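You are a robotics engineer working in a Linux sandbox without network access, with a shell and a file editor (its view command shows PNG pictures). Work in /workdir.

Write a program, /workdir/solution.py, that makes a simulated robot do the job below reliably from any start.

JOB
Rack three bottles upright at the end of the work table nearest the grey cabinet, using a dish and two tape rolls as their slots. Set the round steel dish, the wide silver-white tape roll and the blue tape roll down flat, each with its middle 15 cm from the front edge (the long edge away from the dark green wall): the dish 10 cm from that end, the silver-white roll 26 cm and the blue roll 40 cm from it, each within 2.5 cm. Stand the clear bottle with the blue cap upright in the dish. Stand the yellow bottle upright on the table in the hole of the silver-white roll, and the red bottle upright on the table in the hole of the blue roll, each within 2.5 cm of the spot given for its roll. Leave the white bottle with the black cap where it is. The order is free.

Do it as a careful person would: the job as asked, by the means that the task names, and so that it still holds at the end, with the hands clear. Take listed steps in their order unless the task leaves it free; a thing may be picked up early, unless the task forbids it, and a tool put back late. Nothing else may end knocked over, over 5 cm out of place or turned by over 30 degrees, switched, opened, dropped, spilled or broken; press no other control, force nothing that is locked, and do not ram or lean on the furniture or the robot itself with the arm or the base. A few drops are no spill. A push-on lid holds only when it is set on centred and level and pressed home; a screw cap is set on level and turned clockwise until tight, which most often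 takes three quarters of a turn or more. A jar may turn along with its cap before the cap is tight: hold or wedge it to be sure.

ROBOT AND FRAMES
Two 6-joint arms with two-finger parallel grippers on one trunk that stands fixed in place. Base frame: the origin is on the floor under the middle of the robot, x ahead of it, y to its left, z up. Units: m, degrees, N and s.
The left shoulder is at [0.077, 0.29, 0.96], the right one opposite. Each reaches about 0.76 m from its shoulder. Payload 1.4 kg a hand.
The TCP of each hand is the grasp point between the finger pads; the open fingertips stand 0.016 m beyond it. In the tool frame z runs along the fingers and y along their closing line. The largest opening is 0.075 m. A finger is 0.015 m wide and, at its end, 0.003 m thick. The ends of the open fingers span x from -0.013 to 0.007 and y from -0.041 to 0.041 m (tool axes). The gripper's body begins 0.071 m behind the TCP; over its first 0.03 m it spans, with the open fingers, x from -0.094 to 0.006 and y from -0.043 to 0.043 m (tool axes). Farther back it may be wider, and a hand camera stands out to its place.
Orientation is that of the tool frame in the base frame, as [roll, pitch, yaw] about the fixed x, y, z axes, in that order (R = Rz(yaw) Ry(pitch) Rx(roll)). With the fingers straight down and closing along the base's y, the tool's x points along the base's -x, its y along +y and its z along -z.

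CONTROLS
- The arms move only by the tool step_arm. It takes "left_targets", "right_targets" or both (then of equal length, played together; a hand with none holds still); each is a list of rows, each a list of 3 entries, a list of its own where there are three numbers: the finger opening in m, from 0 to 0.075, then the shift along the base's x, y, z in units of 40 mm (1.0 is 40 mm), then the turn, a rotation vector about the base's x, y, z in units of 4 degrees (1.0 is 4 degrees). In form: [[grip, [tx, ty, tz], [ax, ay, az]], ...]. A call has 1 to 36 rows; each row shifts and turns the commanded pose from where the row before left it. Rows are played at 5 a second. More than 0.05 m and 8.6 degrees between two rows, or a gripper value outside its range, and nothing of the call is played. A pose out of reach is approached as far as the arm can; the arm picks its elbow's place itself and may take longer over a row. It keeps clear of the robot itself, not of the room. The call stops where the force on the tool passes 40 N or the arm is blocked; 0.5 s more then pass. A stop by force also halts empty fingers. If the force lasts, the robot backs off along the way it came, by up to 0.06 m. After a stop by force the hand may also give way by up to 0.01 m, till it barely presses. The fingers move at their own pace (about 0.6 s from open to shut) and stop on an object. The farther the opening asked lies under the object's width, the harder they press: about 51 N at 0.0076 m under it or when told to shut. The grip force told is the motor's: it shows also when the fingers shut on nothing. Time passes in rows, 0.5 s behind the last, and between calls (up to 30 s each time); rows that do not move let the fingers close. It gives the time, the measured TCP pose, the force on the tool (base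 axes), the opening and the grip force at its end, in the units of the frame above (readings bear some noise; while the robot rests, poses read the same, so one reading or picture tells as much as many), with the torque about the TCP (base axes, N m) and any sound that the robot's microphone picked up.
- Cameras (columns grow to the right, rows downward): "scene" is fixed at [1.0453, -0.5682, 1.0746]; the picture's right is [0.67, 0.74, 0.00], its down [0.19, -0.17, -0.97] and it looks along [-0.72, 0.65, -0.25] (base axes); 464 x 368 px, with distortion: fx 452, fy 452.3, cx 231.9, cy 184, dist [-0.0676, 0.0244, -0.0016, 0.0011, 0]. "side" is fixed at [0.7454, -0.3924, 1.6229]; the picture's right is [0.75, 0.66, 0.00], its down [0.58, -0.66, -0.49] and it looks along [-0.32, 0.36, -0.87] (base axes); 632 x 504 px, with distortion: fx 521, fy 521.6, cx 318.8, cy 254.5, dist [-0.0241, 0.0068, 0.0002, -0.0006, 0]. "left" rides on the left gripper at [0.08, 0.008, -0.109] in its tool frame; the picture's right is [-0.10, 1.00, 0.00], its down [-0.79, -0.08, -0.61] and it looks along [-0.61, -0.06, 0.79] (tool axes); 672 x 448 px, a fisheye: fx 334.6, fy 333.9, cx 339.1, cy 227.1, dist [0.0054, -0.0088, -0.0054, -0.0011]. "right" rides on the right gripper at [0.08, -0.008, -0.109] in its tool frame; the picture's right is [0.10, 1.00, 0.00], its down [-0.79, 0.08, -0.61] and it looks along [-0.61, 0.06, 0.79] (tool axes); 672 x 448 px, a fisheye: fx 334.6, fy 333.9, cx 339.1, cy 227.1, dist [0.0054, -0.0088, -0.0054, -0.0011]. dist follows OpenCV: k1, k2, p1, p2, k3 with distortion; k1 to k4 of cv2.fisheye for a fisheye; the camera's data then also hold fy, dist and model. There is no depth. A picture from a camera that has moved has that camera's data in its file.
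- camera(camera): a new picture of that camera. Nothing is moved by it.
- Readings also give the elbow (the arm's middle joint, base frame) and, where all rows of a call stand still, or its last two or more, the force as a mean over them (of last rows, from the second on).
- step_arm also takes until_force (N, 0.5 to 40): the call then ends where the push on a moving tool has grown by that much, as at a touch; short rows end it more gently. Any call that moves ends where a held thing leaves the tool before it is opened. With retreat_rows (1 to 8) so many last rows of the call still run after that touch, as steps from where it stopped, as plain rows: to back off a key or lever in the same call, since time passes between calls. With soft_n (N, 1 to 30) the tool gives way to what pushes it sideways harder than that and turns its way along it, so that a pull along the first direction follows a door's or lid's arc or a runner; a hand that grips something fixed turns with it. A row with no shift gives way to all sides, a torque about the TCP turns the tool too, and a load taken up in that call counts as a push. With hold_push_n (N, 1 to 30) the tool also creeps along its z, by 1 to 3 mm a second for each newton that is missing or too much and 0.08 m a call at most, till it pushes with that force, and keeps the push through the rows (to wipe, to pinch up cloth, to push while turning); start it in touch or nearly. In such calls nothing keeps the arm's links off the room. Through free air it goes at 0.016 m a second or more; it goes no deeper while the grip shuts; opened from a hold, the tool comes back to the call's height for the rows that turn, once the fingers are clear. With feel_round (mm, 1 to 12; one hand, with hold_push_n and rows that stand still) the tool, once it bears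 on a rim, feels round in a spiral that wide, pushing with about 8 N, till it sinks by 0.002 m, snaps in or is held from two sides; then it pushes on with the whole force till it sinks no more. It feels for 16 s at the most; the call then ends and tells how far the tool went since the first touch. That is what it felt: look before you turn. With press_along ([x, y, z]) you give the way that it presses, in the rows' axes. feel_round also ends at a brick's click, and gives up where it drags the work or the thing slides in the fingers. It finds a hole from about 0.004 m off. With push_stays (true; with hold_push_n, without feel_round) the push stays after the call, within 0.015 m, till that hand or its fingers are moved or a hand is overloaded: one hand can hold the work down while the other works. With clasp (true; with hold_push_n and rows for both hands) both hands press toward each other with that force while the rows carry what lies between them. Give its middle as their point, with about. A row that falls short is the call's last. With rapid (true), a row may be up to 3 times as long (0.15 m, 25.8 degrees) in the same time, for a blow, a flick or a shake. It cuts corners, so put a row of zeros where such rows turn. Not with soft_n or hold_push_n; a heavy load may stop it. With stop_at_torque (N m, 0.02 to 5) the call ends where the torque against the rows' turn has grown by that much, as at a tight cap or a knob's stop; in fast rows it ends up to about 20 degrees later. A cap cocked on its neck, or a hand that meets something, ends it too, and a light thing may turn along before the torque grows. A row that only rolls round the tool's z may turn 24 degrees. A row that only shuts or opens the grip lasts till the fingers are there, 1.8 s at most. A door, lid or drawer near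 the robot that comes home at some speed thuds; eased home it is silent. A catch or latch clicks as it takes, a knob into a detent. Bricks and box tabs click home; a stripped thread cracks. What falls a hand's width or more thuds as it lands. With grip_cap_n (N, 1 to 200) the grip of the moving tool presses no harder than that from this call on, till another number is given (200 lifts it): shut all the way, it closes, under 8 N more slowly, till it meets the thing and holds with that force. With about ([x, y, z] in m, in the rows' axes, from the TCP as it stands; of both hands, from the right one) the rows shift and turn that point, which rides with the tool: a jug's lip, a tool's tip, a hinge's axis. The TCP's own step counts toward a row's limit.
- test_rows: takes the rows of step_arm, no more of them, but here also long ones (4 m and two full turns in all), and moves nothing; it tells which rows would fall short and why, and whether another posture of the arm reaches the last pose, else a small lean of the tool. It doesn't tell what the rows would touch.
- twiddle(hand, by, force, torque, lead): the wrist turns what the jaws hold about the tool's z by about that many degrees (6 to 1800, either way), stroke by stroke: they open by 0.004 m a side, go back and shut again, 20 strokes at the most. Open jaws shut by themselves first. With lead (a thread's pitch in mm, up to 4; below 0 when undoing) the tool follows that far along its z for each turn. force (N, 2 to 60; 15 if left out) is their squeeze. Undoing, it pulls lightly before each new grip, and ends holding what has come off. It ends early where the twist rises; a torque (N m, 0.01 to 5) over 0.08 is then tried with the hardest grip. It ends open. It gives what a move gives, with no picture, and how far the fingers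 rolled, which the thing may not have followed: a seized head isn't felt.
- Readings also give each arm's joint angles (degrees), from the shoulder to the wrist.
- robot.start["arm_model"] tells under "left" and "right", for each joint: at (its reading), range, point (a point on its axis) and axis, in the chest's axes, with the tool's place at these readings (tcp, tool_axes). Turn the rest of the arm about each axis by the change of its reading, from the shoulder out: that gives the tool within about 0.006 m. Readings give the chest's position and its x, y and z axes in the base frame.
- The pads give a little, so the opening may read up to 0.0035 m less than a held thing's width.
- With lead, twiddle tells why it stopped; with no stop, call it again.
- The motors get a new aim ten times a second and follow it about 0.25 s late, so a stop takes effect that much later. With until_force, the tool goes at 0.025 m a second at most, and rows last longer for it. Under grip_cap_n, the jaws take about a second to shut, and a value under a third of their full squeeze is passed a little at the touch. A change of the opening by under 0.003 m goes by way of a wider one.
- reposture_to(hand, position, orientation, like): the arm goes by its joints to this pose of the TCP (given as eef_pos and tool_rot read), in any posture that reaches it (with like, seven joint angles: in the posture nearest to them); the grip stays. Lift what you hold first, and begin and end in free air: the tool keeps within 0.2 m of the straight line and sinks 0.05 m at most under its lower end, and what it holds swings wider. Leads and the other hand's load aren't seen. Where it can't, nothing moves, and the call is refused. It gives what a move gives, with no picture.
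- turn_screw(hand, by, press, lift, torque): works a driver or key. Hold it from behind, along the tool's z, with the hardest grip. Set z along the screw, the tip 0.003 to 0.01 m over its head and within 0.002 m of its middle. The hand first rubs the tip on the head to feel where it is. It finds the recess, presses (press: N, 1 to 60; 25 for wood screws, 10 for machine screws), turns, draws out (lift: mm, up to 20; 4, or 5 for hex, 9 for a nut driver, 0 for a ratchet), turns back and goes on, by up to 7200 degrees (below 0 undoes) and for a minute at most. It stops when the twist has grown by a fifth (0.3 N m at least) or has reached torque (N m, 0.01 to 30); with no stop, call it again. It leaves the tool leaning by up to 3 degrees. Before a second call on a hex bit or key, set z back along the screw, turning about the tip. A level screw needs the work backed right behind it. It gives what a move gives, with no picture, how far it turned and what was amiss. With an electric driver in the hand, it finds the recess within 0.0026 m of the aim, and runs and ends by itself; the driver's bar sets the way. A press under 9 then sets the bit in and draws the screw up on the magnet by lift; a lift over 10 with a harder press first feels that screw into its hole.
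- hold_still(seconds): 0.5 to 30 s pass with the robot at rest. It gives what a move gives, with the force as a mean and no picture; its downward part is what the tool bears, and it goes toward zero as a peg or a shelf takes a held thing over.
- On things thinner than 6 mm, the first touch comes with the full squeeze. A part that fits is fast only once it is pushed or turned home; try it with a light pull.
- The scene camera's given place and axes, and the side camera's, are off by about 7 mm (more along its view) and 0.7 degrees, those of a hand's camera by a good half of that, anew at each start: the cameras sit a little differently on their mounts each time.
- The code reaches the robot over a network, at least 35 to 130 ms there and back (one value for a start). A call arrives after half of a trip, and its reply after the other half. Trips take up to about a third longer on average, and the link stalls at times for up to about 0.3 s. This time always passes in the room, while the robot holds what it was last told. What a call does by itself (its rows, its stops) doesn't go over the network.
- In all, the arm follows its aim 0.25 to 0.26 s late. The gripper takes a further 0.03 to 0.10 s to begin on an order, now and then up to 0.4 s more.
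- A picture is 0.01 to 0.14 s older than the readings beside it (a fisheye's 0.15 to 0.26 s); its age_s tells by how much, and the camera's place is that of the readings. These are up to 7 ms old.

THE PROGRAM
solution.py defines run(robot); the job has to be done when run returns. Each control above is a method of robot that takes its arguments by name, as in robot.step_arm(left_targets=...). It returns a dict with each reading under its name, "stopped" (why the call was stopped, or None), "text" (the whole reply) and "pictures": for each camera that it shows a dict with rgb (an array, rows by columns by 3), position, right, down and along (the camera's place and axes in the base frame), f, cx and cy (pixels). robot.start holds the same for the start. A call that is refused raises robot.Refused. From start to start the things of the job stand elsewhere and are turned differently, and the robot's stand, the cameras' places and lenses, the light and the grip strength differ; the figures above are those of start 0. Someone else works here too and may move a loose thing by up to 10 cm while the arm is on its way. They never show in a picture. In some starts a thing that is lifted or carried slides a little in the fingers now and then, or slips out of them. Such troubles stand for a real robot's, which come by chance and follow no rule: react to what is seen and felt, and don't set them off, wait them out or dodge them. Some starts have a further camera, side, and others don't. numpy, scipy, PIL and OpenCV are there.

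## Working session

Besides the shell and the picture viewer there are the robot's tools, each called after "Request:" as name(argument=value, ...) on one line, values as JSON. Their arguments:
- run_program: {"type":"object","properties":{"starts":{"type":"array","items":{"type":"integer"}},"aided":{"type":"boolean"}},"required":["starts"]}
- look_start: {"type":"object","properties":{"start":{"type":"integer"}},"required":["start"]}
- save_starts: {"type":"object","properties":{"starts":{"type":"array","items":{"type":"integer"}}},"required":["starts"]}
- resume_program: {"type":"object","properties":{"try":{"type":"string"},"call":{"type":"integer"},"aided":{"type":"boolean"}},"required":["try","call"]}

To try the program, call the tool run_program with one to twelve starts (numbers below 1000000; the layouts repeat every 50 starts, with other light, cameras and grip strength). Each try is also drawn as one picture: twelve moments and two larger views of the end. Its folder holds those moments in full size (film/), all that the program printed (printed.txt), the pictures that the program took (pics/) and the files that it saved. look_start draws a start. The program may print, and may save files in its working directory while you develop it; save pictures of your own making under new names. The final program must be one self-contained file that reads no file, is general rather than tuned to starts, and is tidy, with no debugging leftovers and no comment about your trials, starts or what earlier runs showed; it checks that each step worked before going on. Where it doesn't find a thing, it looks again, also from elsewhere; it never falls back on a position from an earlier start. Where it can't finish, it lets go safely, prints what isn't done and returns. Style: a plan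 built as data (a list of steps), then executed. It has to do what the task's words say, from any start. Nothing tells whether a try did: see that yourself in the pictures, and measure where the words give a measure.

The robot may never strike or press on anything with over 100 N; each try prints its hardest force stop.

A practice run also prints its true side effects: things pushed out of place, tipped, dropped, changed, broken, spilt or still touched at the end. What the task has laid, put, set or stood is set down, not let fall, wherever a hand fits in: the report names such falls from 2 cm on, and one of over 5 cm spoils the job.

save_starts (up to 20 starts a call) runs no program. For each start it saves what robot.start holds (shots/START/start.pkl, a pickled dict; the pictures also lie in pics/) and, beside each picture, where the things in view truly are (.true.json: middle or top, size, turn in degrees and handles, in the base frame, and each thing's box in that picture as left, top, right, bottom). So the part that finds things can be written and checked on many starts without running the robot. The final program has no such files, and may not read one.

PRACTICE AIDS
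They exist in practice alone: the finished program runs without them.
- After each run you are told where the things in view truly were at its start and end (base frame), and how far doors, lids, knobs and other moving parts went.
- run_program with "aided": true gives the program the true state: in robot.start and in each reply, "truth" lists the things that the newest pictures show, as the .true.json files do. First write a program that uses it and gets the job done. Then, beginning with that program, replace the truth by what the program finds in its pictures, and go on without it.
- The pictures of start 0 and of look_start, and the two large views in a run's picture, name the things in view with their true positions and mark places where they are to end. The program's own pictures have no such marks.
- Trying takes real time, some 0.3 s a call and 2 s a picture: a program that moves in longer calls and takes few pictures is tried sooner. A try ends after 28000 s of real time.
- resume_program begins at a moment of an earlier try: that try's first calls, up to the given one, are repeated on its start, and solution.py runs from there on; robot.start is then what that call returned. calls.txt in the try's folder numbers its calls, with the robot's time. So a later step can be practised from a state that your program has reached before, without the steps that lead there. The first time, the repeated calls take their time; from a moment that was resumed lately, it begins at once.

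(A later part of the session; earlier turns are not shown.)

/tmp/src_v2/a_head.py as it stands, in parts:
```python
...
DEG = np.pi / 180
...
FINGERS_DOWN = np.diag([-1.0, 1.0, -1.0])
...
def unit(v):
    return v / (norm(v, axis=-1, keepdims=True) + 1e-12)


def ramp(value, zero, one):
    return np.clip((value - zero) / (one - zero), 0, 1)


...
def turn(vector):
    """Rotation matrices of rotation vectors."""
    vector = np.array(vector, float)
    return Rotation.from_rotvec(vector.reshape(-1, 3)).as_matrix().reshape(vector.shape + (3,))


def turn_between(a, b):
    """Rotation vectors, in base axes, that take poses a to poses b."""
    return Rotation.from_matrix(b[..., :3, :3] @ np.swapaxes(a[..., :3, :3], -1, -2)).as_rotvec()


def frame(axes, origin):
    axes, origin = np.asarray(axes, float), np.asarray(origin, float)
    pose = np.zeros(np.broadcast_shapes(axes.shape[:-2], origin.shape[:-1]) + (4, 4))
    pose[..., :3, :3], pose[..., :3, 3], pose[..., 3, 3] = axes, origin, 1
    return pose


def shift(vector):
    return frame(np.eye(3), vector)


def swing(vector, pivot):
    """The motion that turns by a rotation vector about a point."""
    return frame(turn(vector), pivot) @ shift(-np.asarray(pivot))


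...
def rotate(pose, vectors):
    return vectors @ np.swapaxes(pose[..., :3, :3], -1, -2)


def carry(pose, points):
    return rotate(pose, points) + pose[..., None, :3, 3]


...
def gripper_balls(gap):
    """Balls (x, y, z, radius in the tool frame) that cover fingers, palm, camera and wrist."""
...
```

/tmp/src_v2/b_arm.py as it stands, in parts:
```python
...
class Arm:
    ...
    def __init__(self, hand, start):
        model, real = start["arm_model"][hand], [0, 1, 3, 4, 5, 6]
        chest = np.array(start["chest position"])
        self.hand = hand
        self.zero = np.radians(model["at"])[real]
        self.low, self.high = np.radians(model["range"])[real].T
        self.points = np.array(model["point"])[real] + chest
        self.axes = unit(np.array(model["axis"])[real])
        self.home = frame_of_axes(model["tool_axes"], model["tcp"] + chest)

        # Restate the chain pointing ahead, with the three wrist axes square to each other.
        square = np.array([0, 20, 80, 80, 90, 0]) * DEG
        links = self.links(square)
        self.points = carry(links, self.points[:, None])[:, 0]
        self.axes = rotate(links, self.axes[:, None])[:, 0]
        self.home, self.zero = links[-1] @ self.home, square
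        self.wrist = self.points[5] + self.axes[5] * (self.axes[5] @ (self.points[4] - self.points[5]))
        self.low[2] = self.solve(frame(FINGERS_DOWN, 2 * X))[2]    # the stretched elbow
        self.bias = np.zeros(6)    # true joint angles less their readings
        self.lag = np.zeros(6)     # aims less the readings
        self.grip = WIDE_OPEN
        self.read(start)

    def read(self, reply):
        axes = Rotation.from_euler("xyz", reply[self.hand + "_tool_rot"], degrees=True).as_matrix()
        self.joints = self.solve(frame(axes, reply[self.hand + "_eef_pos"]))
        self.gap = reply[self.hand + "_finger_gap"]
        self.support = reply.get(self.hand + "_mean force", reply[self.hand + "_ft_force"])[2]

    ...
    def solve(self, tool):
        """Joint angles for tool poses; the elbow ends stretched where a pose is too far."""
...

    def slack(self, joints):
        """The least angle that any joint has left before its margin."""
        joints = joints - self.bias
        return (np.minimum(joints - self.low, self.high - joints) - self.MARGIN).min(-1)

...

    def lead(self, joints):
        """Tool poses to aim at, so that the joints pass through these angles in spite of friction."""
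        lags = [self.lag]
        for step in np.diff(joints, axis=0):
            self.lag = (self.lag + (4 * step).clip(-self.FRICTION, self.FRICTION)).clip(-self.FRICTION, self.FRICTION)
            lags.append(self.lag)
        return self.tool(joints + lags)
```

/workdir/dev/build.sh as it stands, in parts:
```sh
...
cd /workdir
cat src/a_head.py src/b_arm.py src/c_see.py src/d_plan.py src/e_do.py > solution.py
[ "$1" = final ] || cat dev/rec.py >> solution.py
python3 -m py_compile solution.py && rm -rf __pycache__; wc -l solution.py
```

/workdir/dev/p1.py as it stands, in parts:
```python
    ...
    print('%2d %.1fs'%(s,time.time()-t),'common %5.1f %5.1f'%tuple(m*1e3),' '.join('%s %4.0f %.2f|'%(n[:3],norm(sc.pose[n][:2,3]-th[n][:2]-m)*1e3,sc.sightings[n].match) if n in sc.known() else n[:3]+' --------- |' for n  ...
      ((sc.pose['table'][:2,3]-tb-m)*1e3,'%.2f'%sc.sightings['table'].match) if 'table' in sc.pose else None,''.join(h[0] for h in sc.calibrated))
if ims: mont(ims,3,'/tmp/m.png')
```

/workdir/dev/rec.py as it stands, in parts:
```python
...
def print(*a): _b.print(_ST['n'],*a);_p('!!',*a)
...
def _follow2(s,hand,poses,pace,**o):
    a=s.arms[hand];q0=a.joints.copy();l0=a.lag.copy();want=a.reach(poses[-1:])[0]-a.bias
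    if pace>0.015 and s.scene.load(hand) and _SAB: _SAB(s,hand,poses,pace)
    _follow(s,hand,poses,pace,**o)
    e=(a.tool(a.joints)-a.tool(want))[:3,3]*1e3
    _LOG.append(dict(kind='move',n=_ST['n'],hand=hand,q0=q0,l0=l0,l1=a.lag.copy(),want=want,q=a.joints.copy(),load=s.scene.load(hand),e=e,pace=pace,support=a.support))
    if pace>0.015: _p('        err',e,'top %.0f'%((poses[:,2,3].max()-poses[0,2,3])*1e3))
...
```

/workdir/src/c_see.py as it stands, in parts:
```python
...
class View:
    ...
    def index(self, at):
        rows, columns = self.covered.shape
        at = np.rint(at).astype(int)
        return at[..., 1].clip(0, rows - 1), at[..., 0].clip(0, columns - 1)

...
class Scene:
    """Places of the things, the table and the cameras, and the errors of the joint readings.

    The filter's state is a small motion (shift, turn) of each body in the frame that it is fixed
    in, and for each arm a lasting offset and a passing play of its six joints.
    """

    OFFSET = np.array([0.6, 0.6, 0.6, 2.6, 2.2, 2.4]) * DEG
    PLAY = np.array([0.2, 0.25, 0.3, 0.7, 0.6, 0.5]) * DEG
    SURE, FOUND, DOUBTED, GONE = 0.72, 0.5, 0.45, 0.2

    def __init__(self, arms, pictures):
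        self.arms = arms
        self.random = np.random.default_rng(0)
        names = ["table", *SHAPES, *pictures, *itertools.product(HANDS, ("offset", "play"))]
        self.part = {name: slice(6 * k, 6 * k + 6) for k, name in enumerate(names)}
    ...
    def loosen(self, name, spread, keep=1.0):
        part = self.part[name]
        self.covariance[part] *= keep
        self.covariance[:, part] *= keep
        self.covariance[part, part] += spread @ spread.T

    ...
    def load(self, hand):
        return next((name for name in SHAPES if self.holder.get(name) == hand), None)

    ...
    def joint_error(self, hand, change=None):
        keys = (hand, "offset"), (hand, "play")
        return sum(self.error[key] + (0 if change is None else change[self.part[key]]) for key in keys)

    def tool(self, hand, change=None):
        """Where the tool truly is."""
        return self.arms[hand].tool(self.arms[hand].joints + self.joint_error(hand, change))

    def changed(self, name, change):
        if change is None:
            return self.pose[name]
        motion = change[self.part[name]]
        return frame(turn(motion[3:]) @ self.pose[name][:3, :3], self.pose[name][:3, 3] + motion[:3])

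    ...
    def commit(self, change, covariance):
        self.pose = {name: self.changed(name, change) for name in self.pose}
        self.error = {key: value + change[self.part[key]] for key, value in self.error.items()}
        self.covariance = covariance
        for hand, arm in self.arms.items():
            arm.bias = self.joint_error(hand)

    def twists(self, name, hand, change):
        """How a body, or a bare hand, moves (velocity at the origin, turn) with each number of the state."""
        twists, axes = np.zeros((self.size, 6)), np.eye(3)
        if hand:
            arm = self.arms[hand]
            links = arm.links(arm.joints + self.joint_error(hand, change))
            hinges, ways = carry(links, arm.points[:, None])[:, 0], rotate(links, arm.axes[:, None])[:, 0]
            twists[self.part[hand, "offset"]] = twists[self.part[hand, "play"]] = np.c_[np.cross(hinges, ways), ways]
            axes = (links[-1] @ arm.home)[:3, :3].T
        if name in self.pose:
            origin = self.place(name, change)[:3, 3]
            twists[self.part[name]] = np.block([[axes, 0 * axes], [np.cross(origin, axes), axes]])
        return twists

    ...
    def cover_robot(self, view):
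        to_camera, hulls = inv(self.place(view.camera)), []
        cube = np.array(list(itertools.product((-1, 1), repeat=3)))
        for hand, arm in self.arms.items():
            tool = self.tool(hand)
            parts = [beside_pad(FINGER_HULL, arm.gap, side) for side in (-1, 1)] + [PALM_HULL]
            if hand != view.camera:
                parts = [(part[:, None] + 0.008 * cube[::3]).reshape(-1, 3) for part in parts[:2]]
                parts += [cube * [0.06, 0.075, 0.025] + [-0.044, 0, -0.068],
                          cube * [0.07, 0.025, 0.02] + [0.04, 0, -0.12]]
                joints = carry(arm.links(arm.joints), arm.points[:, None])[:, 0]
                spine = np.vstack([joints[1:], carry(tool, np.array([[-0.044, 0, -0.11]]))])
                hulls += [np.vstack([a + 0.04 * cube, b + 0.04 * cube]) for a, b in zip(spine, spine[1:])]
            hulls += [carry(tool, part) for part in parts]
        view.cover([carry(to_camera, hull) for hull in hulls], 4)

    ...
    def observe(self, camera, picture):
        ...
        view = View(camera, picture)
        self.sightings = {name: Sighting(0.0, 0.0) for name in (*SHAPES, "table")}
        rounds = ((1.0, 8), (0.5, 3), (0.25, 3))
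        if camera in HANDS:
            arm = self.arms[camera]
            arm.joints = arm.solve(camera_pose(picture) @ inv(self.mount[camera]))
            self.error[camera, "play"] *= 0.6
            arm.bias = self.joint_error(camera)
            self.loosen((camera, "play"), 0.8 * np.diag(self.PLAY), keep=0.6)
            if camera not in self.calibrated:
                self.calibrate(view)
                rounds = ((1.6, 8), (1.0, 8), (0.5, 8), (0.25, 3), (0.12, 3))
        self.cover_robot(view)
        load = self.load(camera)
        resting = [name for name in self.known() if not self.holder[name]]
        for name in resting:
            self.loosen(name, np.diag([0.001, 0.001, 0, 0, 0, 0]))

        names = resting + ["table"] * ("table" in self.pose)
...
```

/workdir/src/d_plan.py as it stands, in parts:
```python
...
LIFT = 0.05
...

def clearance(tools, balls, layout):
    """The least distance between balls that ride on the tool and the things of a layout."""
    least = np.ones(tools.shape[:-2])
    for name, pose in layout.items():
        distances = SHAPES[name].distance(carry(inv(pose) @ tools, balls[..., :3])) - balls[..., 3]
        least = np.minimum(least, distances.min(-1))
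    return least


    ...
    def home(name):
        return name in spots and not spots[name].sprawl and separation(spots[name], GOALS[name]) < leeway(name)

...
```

```bash
cd /workdir && export OMP_NUM_THREADS=1 OPENBLAS_NUM_THREADS=1; cat > /tmp/t5.py <<'EOF'
import sys;sys.path.insert(0,'/workdir/dev')
from replay import *
from scipy.optimize import least_squares
D=[]
for f in sorted(glob.glob('/tmp/free_*.pkl')):
    arm,out=pickle.load(open(f,'rb'));q00=out[0][2];out=[o for o in out if o[1]>0.72 and o[5]>2.2]
    if len(out)<6: continue
    q=np.array([o[2] for o in out]);true=np.array([o[3] for o in out])
    def res(x):
        a,b=shift(x[6:9]*1e-3)@arm.tool(q+x[:6]*DEG),true
        return np.r_[np.c_[(a-b)[:,:3,3]*1e3/1.5,turn_between(b,a)/DEG/0.5].ravel(),x[:3]/1.5,x[3:6]/10,x[6:]/50]
    x=least_squares(res,np.zeros(9),loss='soft_l1').x;D.append((arm,x,q00,f))
    if '22_left' in f: print(np.c_[[o[0] for o in out],q/DEG,res(x)[:-9].reshape(-1,6)*[1.5,1.5,1.5,.5,.5,.5]])
def r2(p):
    R=[]
    for arm,x,q00,f in D:
        q0=arm.solve(frame(turn(-p[3]*Y)@FINGERS_DOWN,p[:3]*[1,1 if arm.hand=='left' else -1,1])) if p is not None else q00
        R.append(x[6:]+(arm.tool(q0+x[:6]*DEG)-arm.tool(q0))[:3,3]*1e3)
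    return np.array(R)
r=least_squares(lambda p:r2(p).ravel(),np.array([.3,.25,1.,0]));np.set_printoptions(precision=2)
print(r.x,r2(r.x).mean(0),r2(r.x).std(0));print(r2(None).mean(0),r2(None).std(0))
print(D[0][0].home[:3,3]);p=np.r_[D[0][0].home[:3,3],0];print(r2(p).mean(0),r2(p).std(0))
EOF
python3 /tmp/t5.py; grep -n "\.bias\|\.solve(\|\.slack(\|\.reach(\|arm.tool(\|\]\.tool(\|joint_error" src/[cde]*.py | cut -c1-170
```

```text
[[  0.   31.6  16.   87.1  76.2  89.5  31.4  -0.9   0.6   0.1  -0.2   0.7  -0.2]
 [  5.    7.4  -6.4  99.8  71.1  91.2   7.5   0.7   2.3  -0.4   0.3   0.7   0.1]
 [  7.   28.6  48.1  28.9  63.6  87.  -15.7   7.   -2.7  20.6  -1.8  -3.    0.1]
 [  9.   22.   65.4  39.9  34.5  58.5  -4.7   2.9   0.1   0.2   0.2  -0.2   0.3]
 [ 12.   22.1  65.6  48.7  27.1  59.   -4.6   0.9  -0.1  -1.4   0.1  -0.4   0.2]
 [ 35.   27.2  12.1  79.9  72.3  89.4  -2.6  -0.1   0.7  -0.2   0.2   0.3  -0.2]
 [ 37.   27.3  13.6  90.1  52.7  88.8  -2.4  -0.2  -0.7  -0.6   0.1   0.2  -0.1]
 [ 39.   27.6  14.   99.   42.8  89.   -2.2   0.   -0.9  -0.3   0.2   0.3  -0.1]
 [ 88.   38.5  40.5  43.5  59.3  83.6 -35.9  -0.8  -0.2   0.7  -0.2  -0.4   0. ]
 [ 90.   38.8  61.4  40.9  47.3  72.4 -32.4   0.2  -2.8   0.9  -0.3  -0.1   0. ]
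 [ 92.   38.8  64.3  46.9  40.3  72.2 -32.3   0.2  -2.7   0.3  -0.3  -0.2   0.1]
 [109.   22.2  38.4  99.2   6.8  92.8   6.8   0.2   0.5  -2.2   0.3   0.1   0.2]
 [111.   22.1  32.3  93.1  18.4  92.8   6.7   0.5   0.8  -0.5   0.2   0.1   0.2]
 [113.   40.9  27.3  58.8  77.4  89.6  -3.6  -1.2   0.3   1.   -0.1   0.2  -0.1]
 [115.   41.5  40.4  58.5  66.9  89.   -3.3  -2.   -1.3   0.5  -0.2   0.2  -0.1]
 [130.    7.9  -6.4  99.7  70.7  91.    7.8  -0.    3.1  -0.7   0.3   0.6   0.1]
 [132.   44.3  38.7  40.9  83.9  96.3  29.2  -1.4   0.1   1.2  -0.1   0.5   0. ]
 [134.   41.2  48.5  44.   75.7  94.6  26.1  -0.   -0.3   0.8  -0.3   0.5   0.2]
 [137.   41.3  48.6  62.6  56.1  94.1  26.3  -1.7  -2.9   0.5  -0.2   0.3   0.1]
 [153.   16.5  48.6  65.6  50.5  90.4   1.   -1.1   1.3  -3.    0.1   0.3  -0.1]
 [155.   16.5  49.6  39.8  74.7  90.4   0.8   0.1   1.4  -2.    0.1   0.3  -0.1]
 [183.   52.2  38.   45.8  65.6  91.8   6.7   0.2  -1.6   4.5  -0.3   0.2   0.1]
 [203.   31.2  43.6  77.5  23.9  90.8   0.9   1.    0.5  -0.4   0.   -0.    0.4]
 [210.    7.9  -6.2  99.9  70.1  91.8   8.    0.6   3.1  -0.9   0.2   0.6   0.1]]
[0.33 0.3  0.96 0.01] [-0.95  0.36  0.44] [0.88 1.4  0.75]
[-0.85 -1.58  0.47] [1.96 7.38 0.94]
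[0.38 0.3  0.98]
[-0.94  0.68  0.04] [1.04 1.42 0.83]
src/c_see.py:153:                self.mount[camera] = inv(arms[camera].tool(arms[camera].joints)) @ camera_pose(picture)
src/c_see.py:231:    def joint_error(self, hand, change=None):
src/c_see.py:237:        return self.arms[hand].tool(self.arms[hand].joints + self.joint_error(hand, change))
src/c_see.py:255:            arm.bias = self.joint_error(hand)
src/c_see.py:262:            links = arm.links(arm.joints + self.joint_error(hand, change))
src/c_see.py:375:                covariance = np.linalg.solve(np.eye(self.size) + self.covariance @ information, self.covariance)
src/c_see.py:533:            arm.joints = arm.solve(camera_pose(picture) @ inv(self.mount[camera]))
src/c_see.py:535:            arm.bias = self.joint_error(camera)
src/d_plan.py:44:    joints = arm.solve(np.array([tools, shift(LIFT * Z) @ tools]))
src/d_plan.py:45:    slack = arm.slack(joints)
src/d_plan.py:240:    beyond_reach = 3 - arm.slack(arm.solve(tools)) + 20 * norm(arm.tool(arm.reach(tools)) - tools, axis=(1, 2))
src/e_do.py:33:    spin = np.diff(arm.reach(np.array([start, goal])), axis=0)[0] @ arm.axes[:, 2] * Z
src/e_do.py:52:    joints = arm.reach(ways)
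src/e_do.py:53:    tools, slack, balls = arm.tool(joints), arm.slack(joints), gripper_balls(max(arm.gap, arm.grip))
src/e_do.py:106:        joints = np.vstack([arm.joints, arm.reach(poses[1:]) - arm.bias])
src/e_do.py:107:        tools = arm.tool(joints)
```

```bash
cd /workdir && export OMP_NUM_THREADS=1 OPENBLAS_NUM_THREADS=1; python3 - <<'EOF'
def rep(a,b):
    global s
    assert s.count(a)==1,(s.count(a),a);s=s.replace(a,b)
p='src/b_arm.py';s=open(p).read()
rep('''        self.bias = np.zeros(6)    # true joint angles less their readings
        self.lag = np.zeros(6)     # aims less the readings
''','''        self.bias, self.trim = np.zeros(6), np.eye(4)    # the tool truly is at trim @ tool(joints + bias)
        self.lag = np.zeros(6)                           # aims less the readings
''')
old=s[s.index('    def slack(self'):s.index('    def lead(self')]
rep(old,'''    def trim_for(self, offset):
        """The shift that makes up for offsets of the joints at the square posture, where positions read true."""
        return shift((self.home - self.tool(self.zero + offset))[:3, 3])

    def aim(self, tool):
        """The joint readings at true tool poses."""
        return self.solve(inv(self.trim) @ tool) - self.bias

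    def slack(self, tool):
        """The least angle that any joint has left before its margin, as read or truly."""
        joints = np.array([self.aim(tool), self.solve(tool)])
        return (np.minimum(joints - self.low, self.high - joints) - self.MARGIN).min((0, -1))

    def reach(self, tool):
        """True tool poses, leaned outward about the grasp point as far as the arm needs."""
        outward = unit(np.cross(tool[..., :3, 3] - self.points[0], Z))
        low, high = self.low + self.MARGIN / 2, self.high - self.MARGIN / 2
        for _ in range(16):
            joints = np.array([self.aim(tool), self.solve(tool)])
            lean = np.maximum(0.5 * (joints[..., 3] - high[3]), low[2] - joints[..., 2]).max(0).clip(0, 8 * DEG)
            if lean.max() < 0.1 * DEG:
                break
            tool = swing(lean[..., None] * outward, tool[..., :3, 3]) @ tool
        return self.tool(joints[1])

''')
open(p,'w').write(s)

p='src/c_see.py';s=open(p).read()
rep("OFFSET = np.array([0.6, 0.6, 0.6, 2.6, 2.2, 2.4])","OFFSET = np.array([0.6, 0.7, 0.7, 3.6, 2.2, 3.0])")
old=s[s.index('    def joint_error(self'):s.index('    def changed(self')]
rep(old,'''    def joint_errors(self, hand, change=None):
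        """The offset and the play of an arm's joints."""
        keys = (hand, "offset"), (hand, "play")
        return [self.error[key] + (0 if change is None else change[self.part[key]]) for key in keys]

    def tool(self, hand, change=None):
        """Where the tool truly is."""
        arm, (offset, play) = self.arms[hand], self.joint_errors(hand, change)
        return arm.trim_for(offset) @ arm.tool(arm.joints + offset + play)

''')
rep('''            arm.bias = self.joint_error(hand)
''','''            offset, play = self.joint_errors(hand)
            arm.bias, arm.trim = offset + play, arm.trim_for(offset)
''')
old=s[s.index('            arm = self.arms[hand]\n            links = '):s.index('        if name in self.pose:\n            origin')]
rep(old,'''            arm, (offset, play) = self.arms[hand], self.joint_errors(hand, change)
            links = arm.trim_for(offset) @ arm.links(arm.joints + offset + play)
            hinges, ways = carry(links, arm.points[:, None])[:, 0], rotate(links, arm.axes[:, None])[:, 0]
            twists[self.part[hand, "offset"]] = twists[self.part[hand, "play"]] = np.c_[np.cross(hinges, ways), ways]
            twists[self.part[hand, "offset"], :3] -= np.cross(arm.axes, arm.home[:3, 3] - arm.points)
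            axes = (links[-1] @ arm.home)[:3, :3].T
''')
rep('''            arm.bias = self.joint_error(camera)
            self.loosen((camera, "play"), 0.8 * np.diag(self.PLAY), keep=0.6)
''','''            self.loosen((camera, "play"), 0.8 * np.diag(self.PLAY), keep=0.6)
            self.commit(np.zeros(self.size), self.covariance)
''')
rep("joints = carry(arm.links(arm.joints), arm.points[:, None])[:, 0]","joints = carry(arm.links(arm.solve(tool)), arm.points[:, None])[:, 0]")
open(p,'w').write(s)

p='src/d_plan.py';s=open(p).read()
old=s[s.index('    joints = arm.solve(np.array([tools, shift(LIFT'):s.index('def clearance')]
rep(old,'''    joints, slack = arm.solve(tools), arm.slack(np.array([tools, shift(LIFT * Z) @ tools]))
    cramp = 0.2 * ramp(slack.min(0), 8 * DEG, 0) + 2 * (slack[1] < 0)
    twist = 0.04 * joints[..., 5] ** 2 + 0.3 * (joints[..., 4] - 90 * DEG) ** 2
    return np.where(slack[0] > 0, cramp + twist, np.inf)


''')
rep("3 - arm.slack(arm.solve(tools)) + 20 * norm(arm.tool(arm.reach(tools)) - tools, axis=(1, 2))","3 - arm.slack(tools) + 20 * norm(arm.reach(tools) - tools, axis=(1, 2))")
open(p,'w').write(s)

p='src/e_do.py';s=open(p).read()
rep("np.diff(arm.reach(np.array([start, goal])), axis=0)","np.diff(arm.solve(arm.reach(np.array([start, goal]))), axis=0)")
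rep('''    joints = arm.reach(ways)
    tools, slack, balls = arm.tool(joints), arm.slack(joints), gripper_balls(max(arm.gap, arm.grip))
''','''    tools, balls = arm.reach(ways), gripper_balls(max(arm.gap, arm.grip))
    slack = arm.slack(tools)
''')
rep("arm.reach(poses[1:]) - arm.bias])","arm.aim(arm.reach(poses[1:]))])")
open(p,'w').write(s)
p='dev/rec.py';s=open(p).read()
rep("want=a.reach(poses[-1:])[0]-a.bias","want=a.aim(a.reach(poses[-1:]))[0]")
open(p,'w').write(s)
p='dev/p1.py';s=open(p).read()
rep("''.join(h[0] for h in sc.calibrated))","''.join(h[0] for h in sc.calibrated),(sc.error['left','offset'][3:]/DEG).round(),(sc.error['right','offset'][3:]/DEG).round())")
open(p,'w').write(s)
EOF
(python3 dev/p1.py scene,side,left,right "range(0,36,2)" > /tmp/a.txt & python3 dev/p1.py scene,side,left,right "range(1,36,2)" > /tmp/b.txt; wait); sort -n /tmp/a.txt /tmp/b.txt | sed 's/array//; s/  */ /g'
```

```text
 0 5.2s common -0.7 -1.3 blu 0 0.81| yel 0 0.00| red 0 0.78| cle 0 1.00| whi 1 0.84| sil 0 0.96| dis 0 0.86| (([ 0.7, -2.4]), '0.84') lr [-0. 2. -1.] [ 4. 1. -2.]
 1 5.1s common -0.3 -2.9 blu 0 0.00| yel 1 0.84| red 1 0.78| cle 0 0.00| whi 0 0.79| sil 1 0.98| dis 1 0.84| (([ 1. , -2.5]), '0.85') lr [-0. 1. -0.] [-3. -1. 2.]
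 2 4.8s common -1.0 -2.1 blu 1 0.81| yel 1 0.94| red 1 0.85| cle 1 0.96| whi 0 0.83| sil 1 0.95| dis 0 0.91| (([ 3.1, -2.7]), '0.84') lr [-2. 2. -0.] [2. 0. 1.]
 3 5.4s common 1.7 -1.2 blu 0 0.96| yel 1 0.89| red 0 0.92| cle 1 0.91| whi 1 0.84| sil 0 0.88| dis 0 0.87| (([-0.5, -2. ]), '0.88') lr [ 2. 1. -0.] [-3. -2. -1.]
 4 5.8s common -1.7 -1.7 blu 0 0.92| yel 0 0.80| red 0 0.82| cle 1 0.96| whi 0 0.76| sil 0 0.91| dis 1 0.89| (([ 0.2, -3.1]), '0.91') lr [2. 0. 2.] [-3. -1. 1.]
 5 5.9s common -1.0 -1.3 blu 1 0.00| yel 0 0.70| red 0 0.71| cle 0 1.00| whi 1 0.88| sil 2 0.99| dis 0 0.88| (([ 2. , -2.3]), '0.91') lr [ 2. -1. 2.] [-2. -1. 0.]
 6 5.1s common 0.9 -0.8 blu 0 0.98| yel 0 0.88| red 0 0.87| cle 1 0.95| whi 0 0.82| sil 0 0.98| dis 0 0.86| (([ 1.2, -2.7]), '0.89') lr [-1. 2. -2.] [ 2. 0. -2.]
 7 5.2s common -2.9 -1.7 blu 1 0.00| yel 0 0.84| red 1 0.74| cle 1 0.00| whi 0 1.00| sil 1 0.97| dis 0 0.97| (([ 2.2, -1.9]), '0.83') lr [ 2. -1. 1.] [-1. 1. -1.]
 8 5.2s common 2.9 0.9 blu 1 0.89| yel 1 0.88| red 0 0.86| cle 1 0.94| whi 1 0.87| sil 1 0.92| dis 0 0.86| (([-1.8, -1.9]), '0.70') lr [-3. -1. -1.] [ 1. 2. -1.]
 9 4.4s common -2.2 -2.0 blu 1 0.00| yel 0 0.82| red 0 0.63| cle 1 0.00| whi 1 0.85| sil 1 0.99| dis 0 0.93| (([-1.3, 0.2]), '0.90') r [ 1. -0. -3.] [-3. -0. -2.]
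10 4.3s common 0.6 -1.2 blu 0 0.00| yel 1 0.71| red 0 0.73| cle 0 0.93| whi 0 0.90| sil 1 0.98| dis 0 0.97| (([ 1.1, -0.9]), '0.91') lr [ 2. -0. 1.] [3. 1. 0.]
11 6.0s common -1.2 -0.4 blu 0 0.00| yel 1 0.40| red 0 0.73| cle 1 1.00| whi 0 1.00| sil 1 0.97| dis 0 0.83| (([1.8, 0.1]), '0.89') lr [-2. -0. 1.] [ 2. -0. 1.]
12 4.1s common -0.8 -1.6 blu 1 0.97| yel 0 0.89| red 0 0.85| cle 1 0.98| whi 1 0.81| sil 1 0.91| dis 0 0.87| (([ 2.2, -1.3]), '0.90') lr [ 2. -1. -0.] [0. 0. 2.]
13 5.1s common -1.7 -0.8 blu 1 0.76| yel 1 0.88| red 1 0.82| cle 2 0.98| whi 1 0.85| sil 0 0.97| dis 1 0.95| (([3.9, 0.2]), '0.87') lr [-2. -1. -0.] [ 1. 1. -2.]
14 5.9s common -0.6 -1.7 blu 1 0.83| yel 0 0.85| red 0 0.73| cle 1 0.00| whi 0 1.00| sil 0 0.96| dis 1 0.78| (([ 0.7, -0.3]), '0.88') lr [-4. -1. -2.] [-2. -1. 1.]
15 5.7s common -1.4 -1.6 blu 1 0.00| yel 0 0.65| red 1 0.82| cle 1 1.00| whi 2 0.81| sil 0 0.96| dis 0 0.92| (([-1.1, -2.1]), '0.88') lr [-1. -1. -1.] [-1. 1. -1.]
16 4.8s common -0.6 -1.7 blu 1 1.00| yel 1 1.00| red 1 0.71| cle 2 0.95| whi 1 0.58| sil 0 0.93| dis 1 0.71| (([ 4.2, -0.6]), '0.91') lr [ 2. -0. -1.] [4. 0. 2.]
17 5.4s common -1.2 0.2 blu 0 0.00| yel 0 0.78| red 1 0.74| cle 1 1.00| whi 1 1.00| sil 0 0.98| dis 0 0.98| (([-1.1, -1.8]), '0.91') lr [-5. 0. 0.] [-1. 1. 3.]
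18 5.2s common -3.7 -1.0 blu 0 0.90| yel 1 0.86| red 0 0.80| cle 1 0.96| whi 0 0.80| sil 0 0.95| dis 1 0.89| (([ 1.5, -1.3]), '0.86') lr [-0. -1. 2.] [ 1. -0. 5.]
19 5.0s common -2.7 0.9 blu 1 0.00| yel 0 0.80| red 1 0.80| cle 0 1.00| whi 0 0.81| sil 1 0.97| dis 1 0.95| (([ 0.7, -2.2]), '0.88') lr [-2. -1. 4.] [ 1. -0. -2.]
20 4.9s common -0.2 -2.8 blu 0 0.00| yel 1 0.84| red 0 0.81| cle 1 0.00| whi 0 0.93| sil 1 0.97| dis 0 0.92| (([ 1.1, -0.9]), '0.89') lr [ 1. -2. 2.] [ 2. -1. 0.]
21 5.0s common -2.4 -1.4 blu 1 0.83| yel 1 0.85| red 1 0.67| cle 0 0.00| whi 0 0.00| sil 0 0.98| dis 1 0.93| (([ 1.6, -2. ]), '0.88') lr [-2. 2. -4.] [0. 1. 2.]
22 5.5s common -0.6 -0.3 blu 0 0.94| yel 0 0.76| red 0 0.78| cle 0 0.95| whi 0 0.71| sil 0 0.94| dis 0 1.00| (([ 0.2, -2.1]), '0.90') lr [ 3. 0. -1.] [1. 1. 3.]
23 5.8s common -1.0 -2.6 blu 0 0.00| yel 0 0.71| red 1 0.79| cle 0 0.00| whi 0 0.81| sil 1 0.99| dis 0 0.94| (([ 0.5, -2.6]), '0.86') lr [ 1. 2. -1.] [-2. -2. 1.]
24 5.5s common 0.5 1.2 blu 0 0.99| yel 0 0.83| red 0 0.84| cle 1 0.97| whi 1 0.82| sil 0 0.95| dis 0 0.88| (([ 0.5, -2.4]), '0.91') lr [ 3. -1. 1.] [1. 2. 1.]
25 5.5s common -0.2 0.4 blu 1 0.00| yel 1 0.71| red 1 0.76| cle 2 0.00| whi 1 0.91| sil 0 0.99| dis 1 0.95| (([ 3. , -1.5]), '0.89') lr [1. 0. 6.] [-1. 0. 3.]
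26 4.4s common -0.9 -1.2 blu 1 0.79| yel 0 0.58| red 1 0.76| cle 1 1.00| whi 1 0.95| sil 0 0.95| dis 1 0.84| (([-1.1, -2. ]), '0.89') lr [ 2. -0. 1.] [-0. -1. -2.]
27 5.6s common -3.7 -2.7 blu 1 0.00| yel 1 0.66| red 1 0.75| cle 1 1.00| whi 1 1.00| sil 1 1.00| dis 1 0.98| (([ 3.2, -1.8]), '0.91') lr [-2. -0. 1.] [ 1. 1. -1.]
28 4.6s common 0.3 -0.0 blu 0 0.93| yel 0 1.00| red 0 0.72| cle 2 0.83| whi 1 0.85| sil 1 0.83| dis 1 0.85| (([-0.9, -2.1]), '0.88') lr [ 1. 1. -2.] [10. -2. -2.]
29 4.7s common -2.8 -0.0 blu 1 0.00| yel 0 0.89| red 0 0.85| cle 1 0.93| whi 1 0.85| sil 1 0.97| dis 0 0.88| (([ 0.6, -2. ]), '0.85') lr [2. 0. 1.] [-0. -1. -1.]
30 5.0s common 2.7 0.6 blu 0 0.95| yel 1 0.82| red 0 0.87| cle 1 0.96| whi 1 0.86| sil 0 0.88| dis 0 0.90| (([-0.6, -1.9]), '0.77') lr [-1. 1. 0.] [ 1. -1. -2.]
31 8.6s common -1.4 -1.1 blu --------- | yel 0 0.60| red 0 0.69| cle 1 1.00| whi 0 0.98| sil 1 0.95| dis 1 0.84| (([-0.9, -2. ]), '0.81') lr [ 1. -0. 1.] [-1. -1. -2.]
32 4.9s common 1.6 -0.9 blu 0 0.98| yel 0 0.87| red 0 0.84| cle 0 0.98| whi 0 0.79| sil 0 0.92| dis 0 0.89| (([ 1.8, -1.2]), '0.70') lr [ 2. 2. -3.] [-1. 0. 0.]
33 5.9s common 0.2 -1.7 blu 1 0.00| yel 1 0.67| red 0 0.80| cle 2 1.00| whi 1 0.85| sil 1 1.00| dis 1 0.93| (([ 3.9, -0.6]), '0.90') lr [-4. -1. 2.] [-2. -0. -4.]
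34 5.4s common 2.6 -0.5 blu 0 0.96| yel 1 0.85| red 0 0.82| cle 2 0.95| whi 1 0.75| sil 1 0.88| dis 0 0.93| (([-1.7, -3.1]), '0.91') lr [ 3. 2. -2.] [-1. 1. -1.]
35 4.6s common 1.5 -2.8 blu 1 0.00| yel 0 0.63| red 0 0.80| cle 1 0.95| whi 1 0.84| sil 0 0.97| dis 0 0.85| (([ 1. , -0.2]), '0.93') lr [ 2. -0. -2.] [-2. -1. -3.]
```

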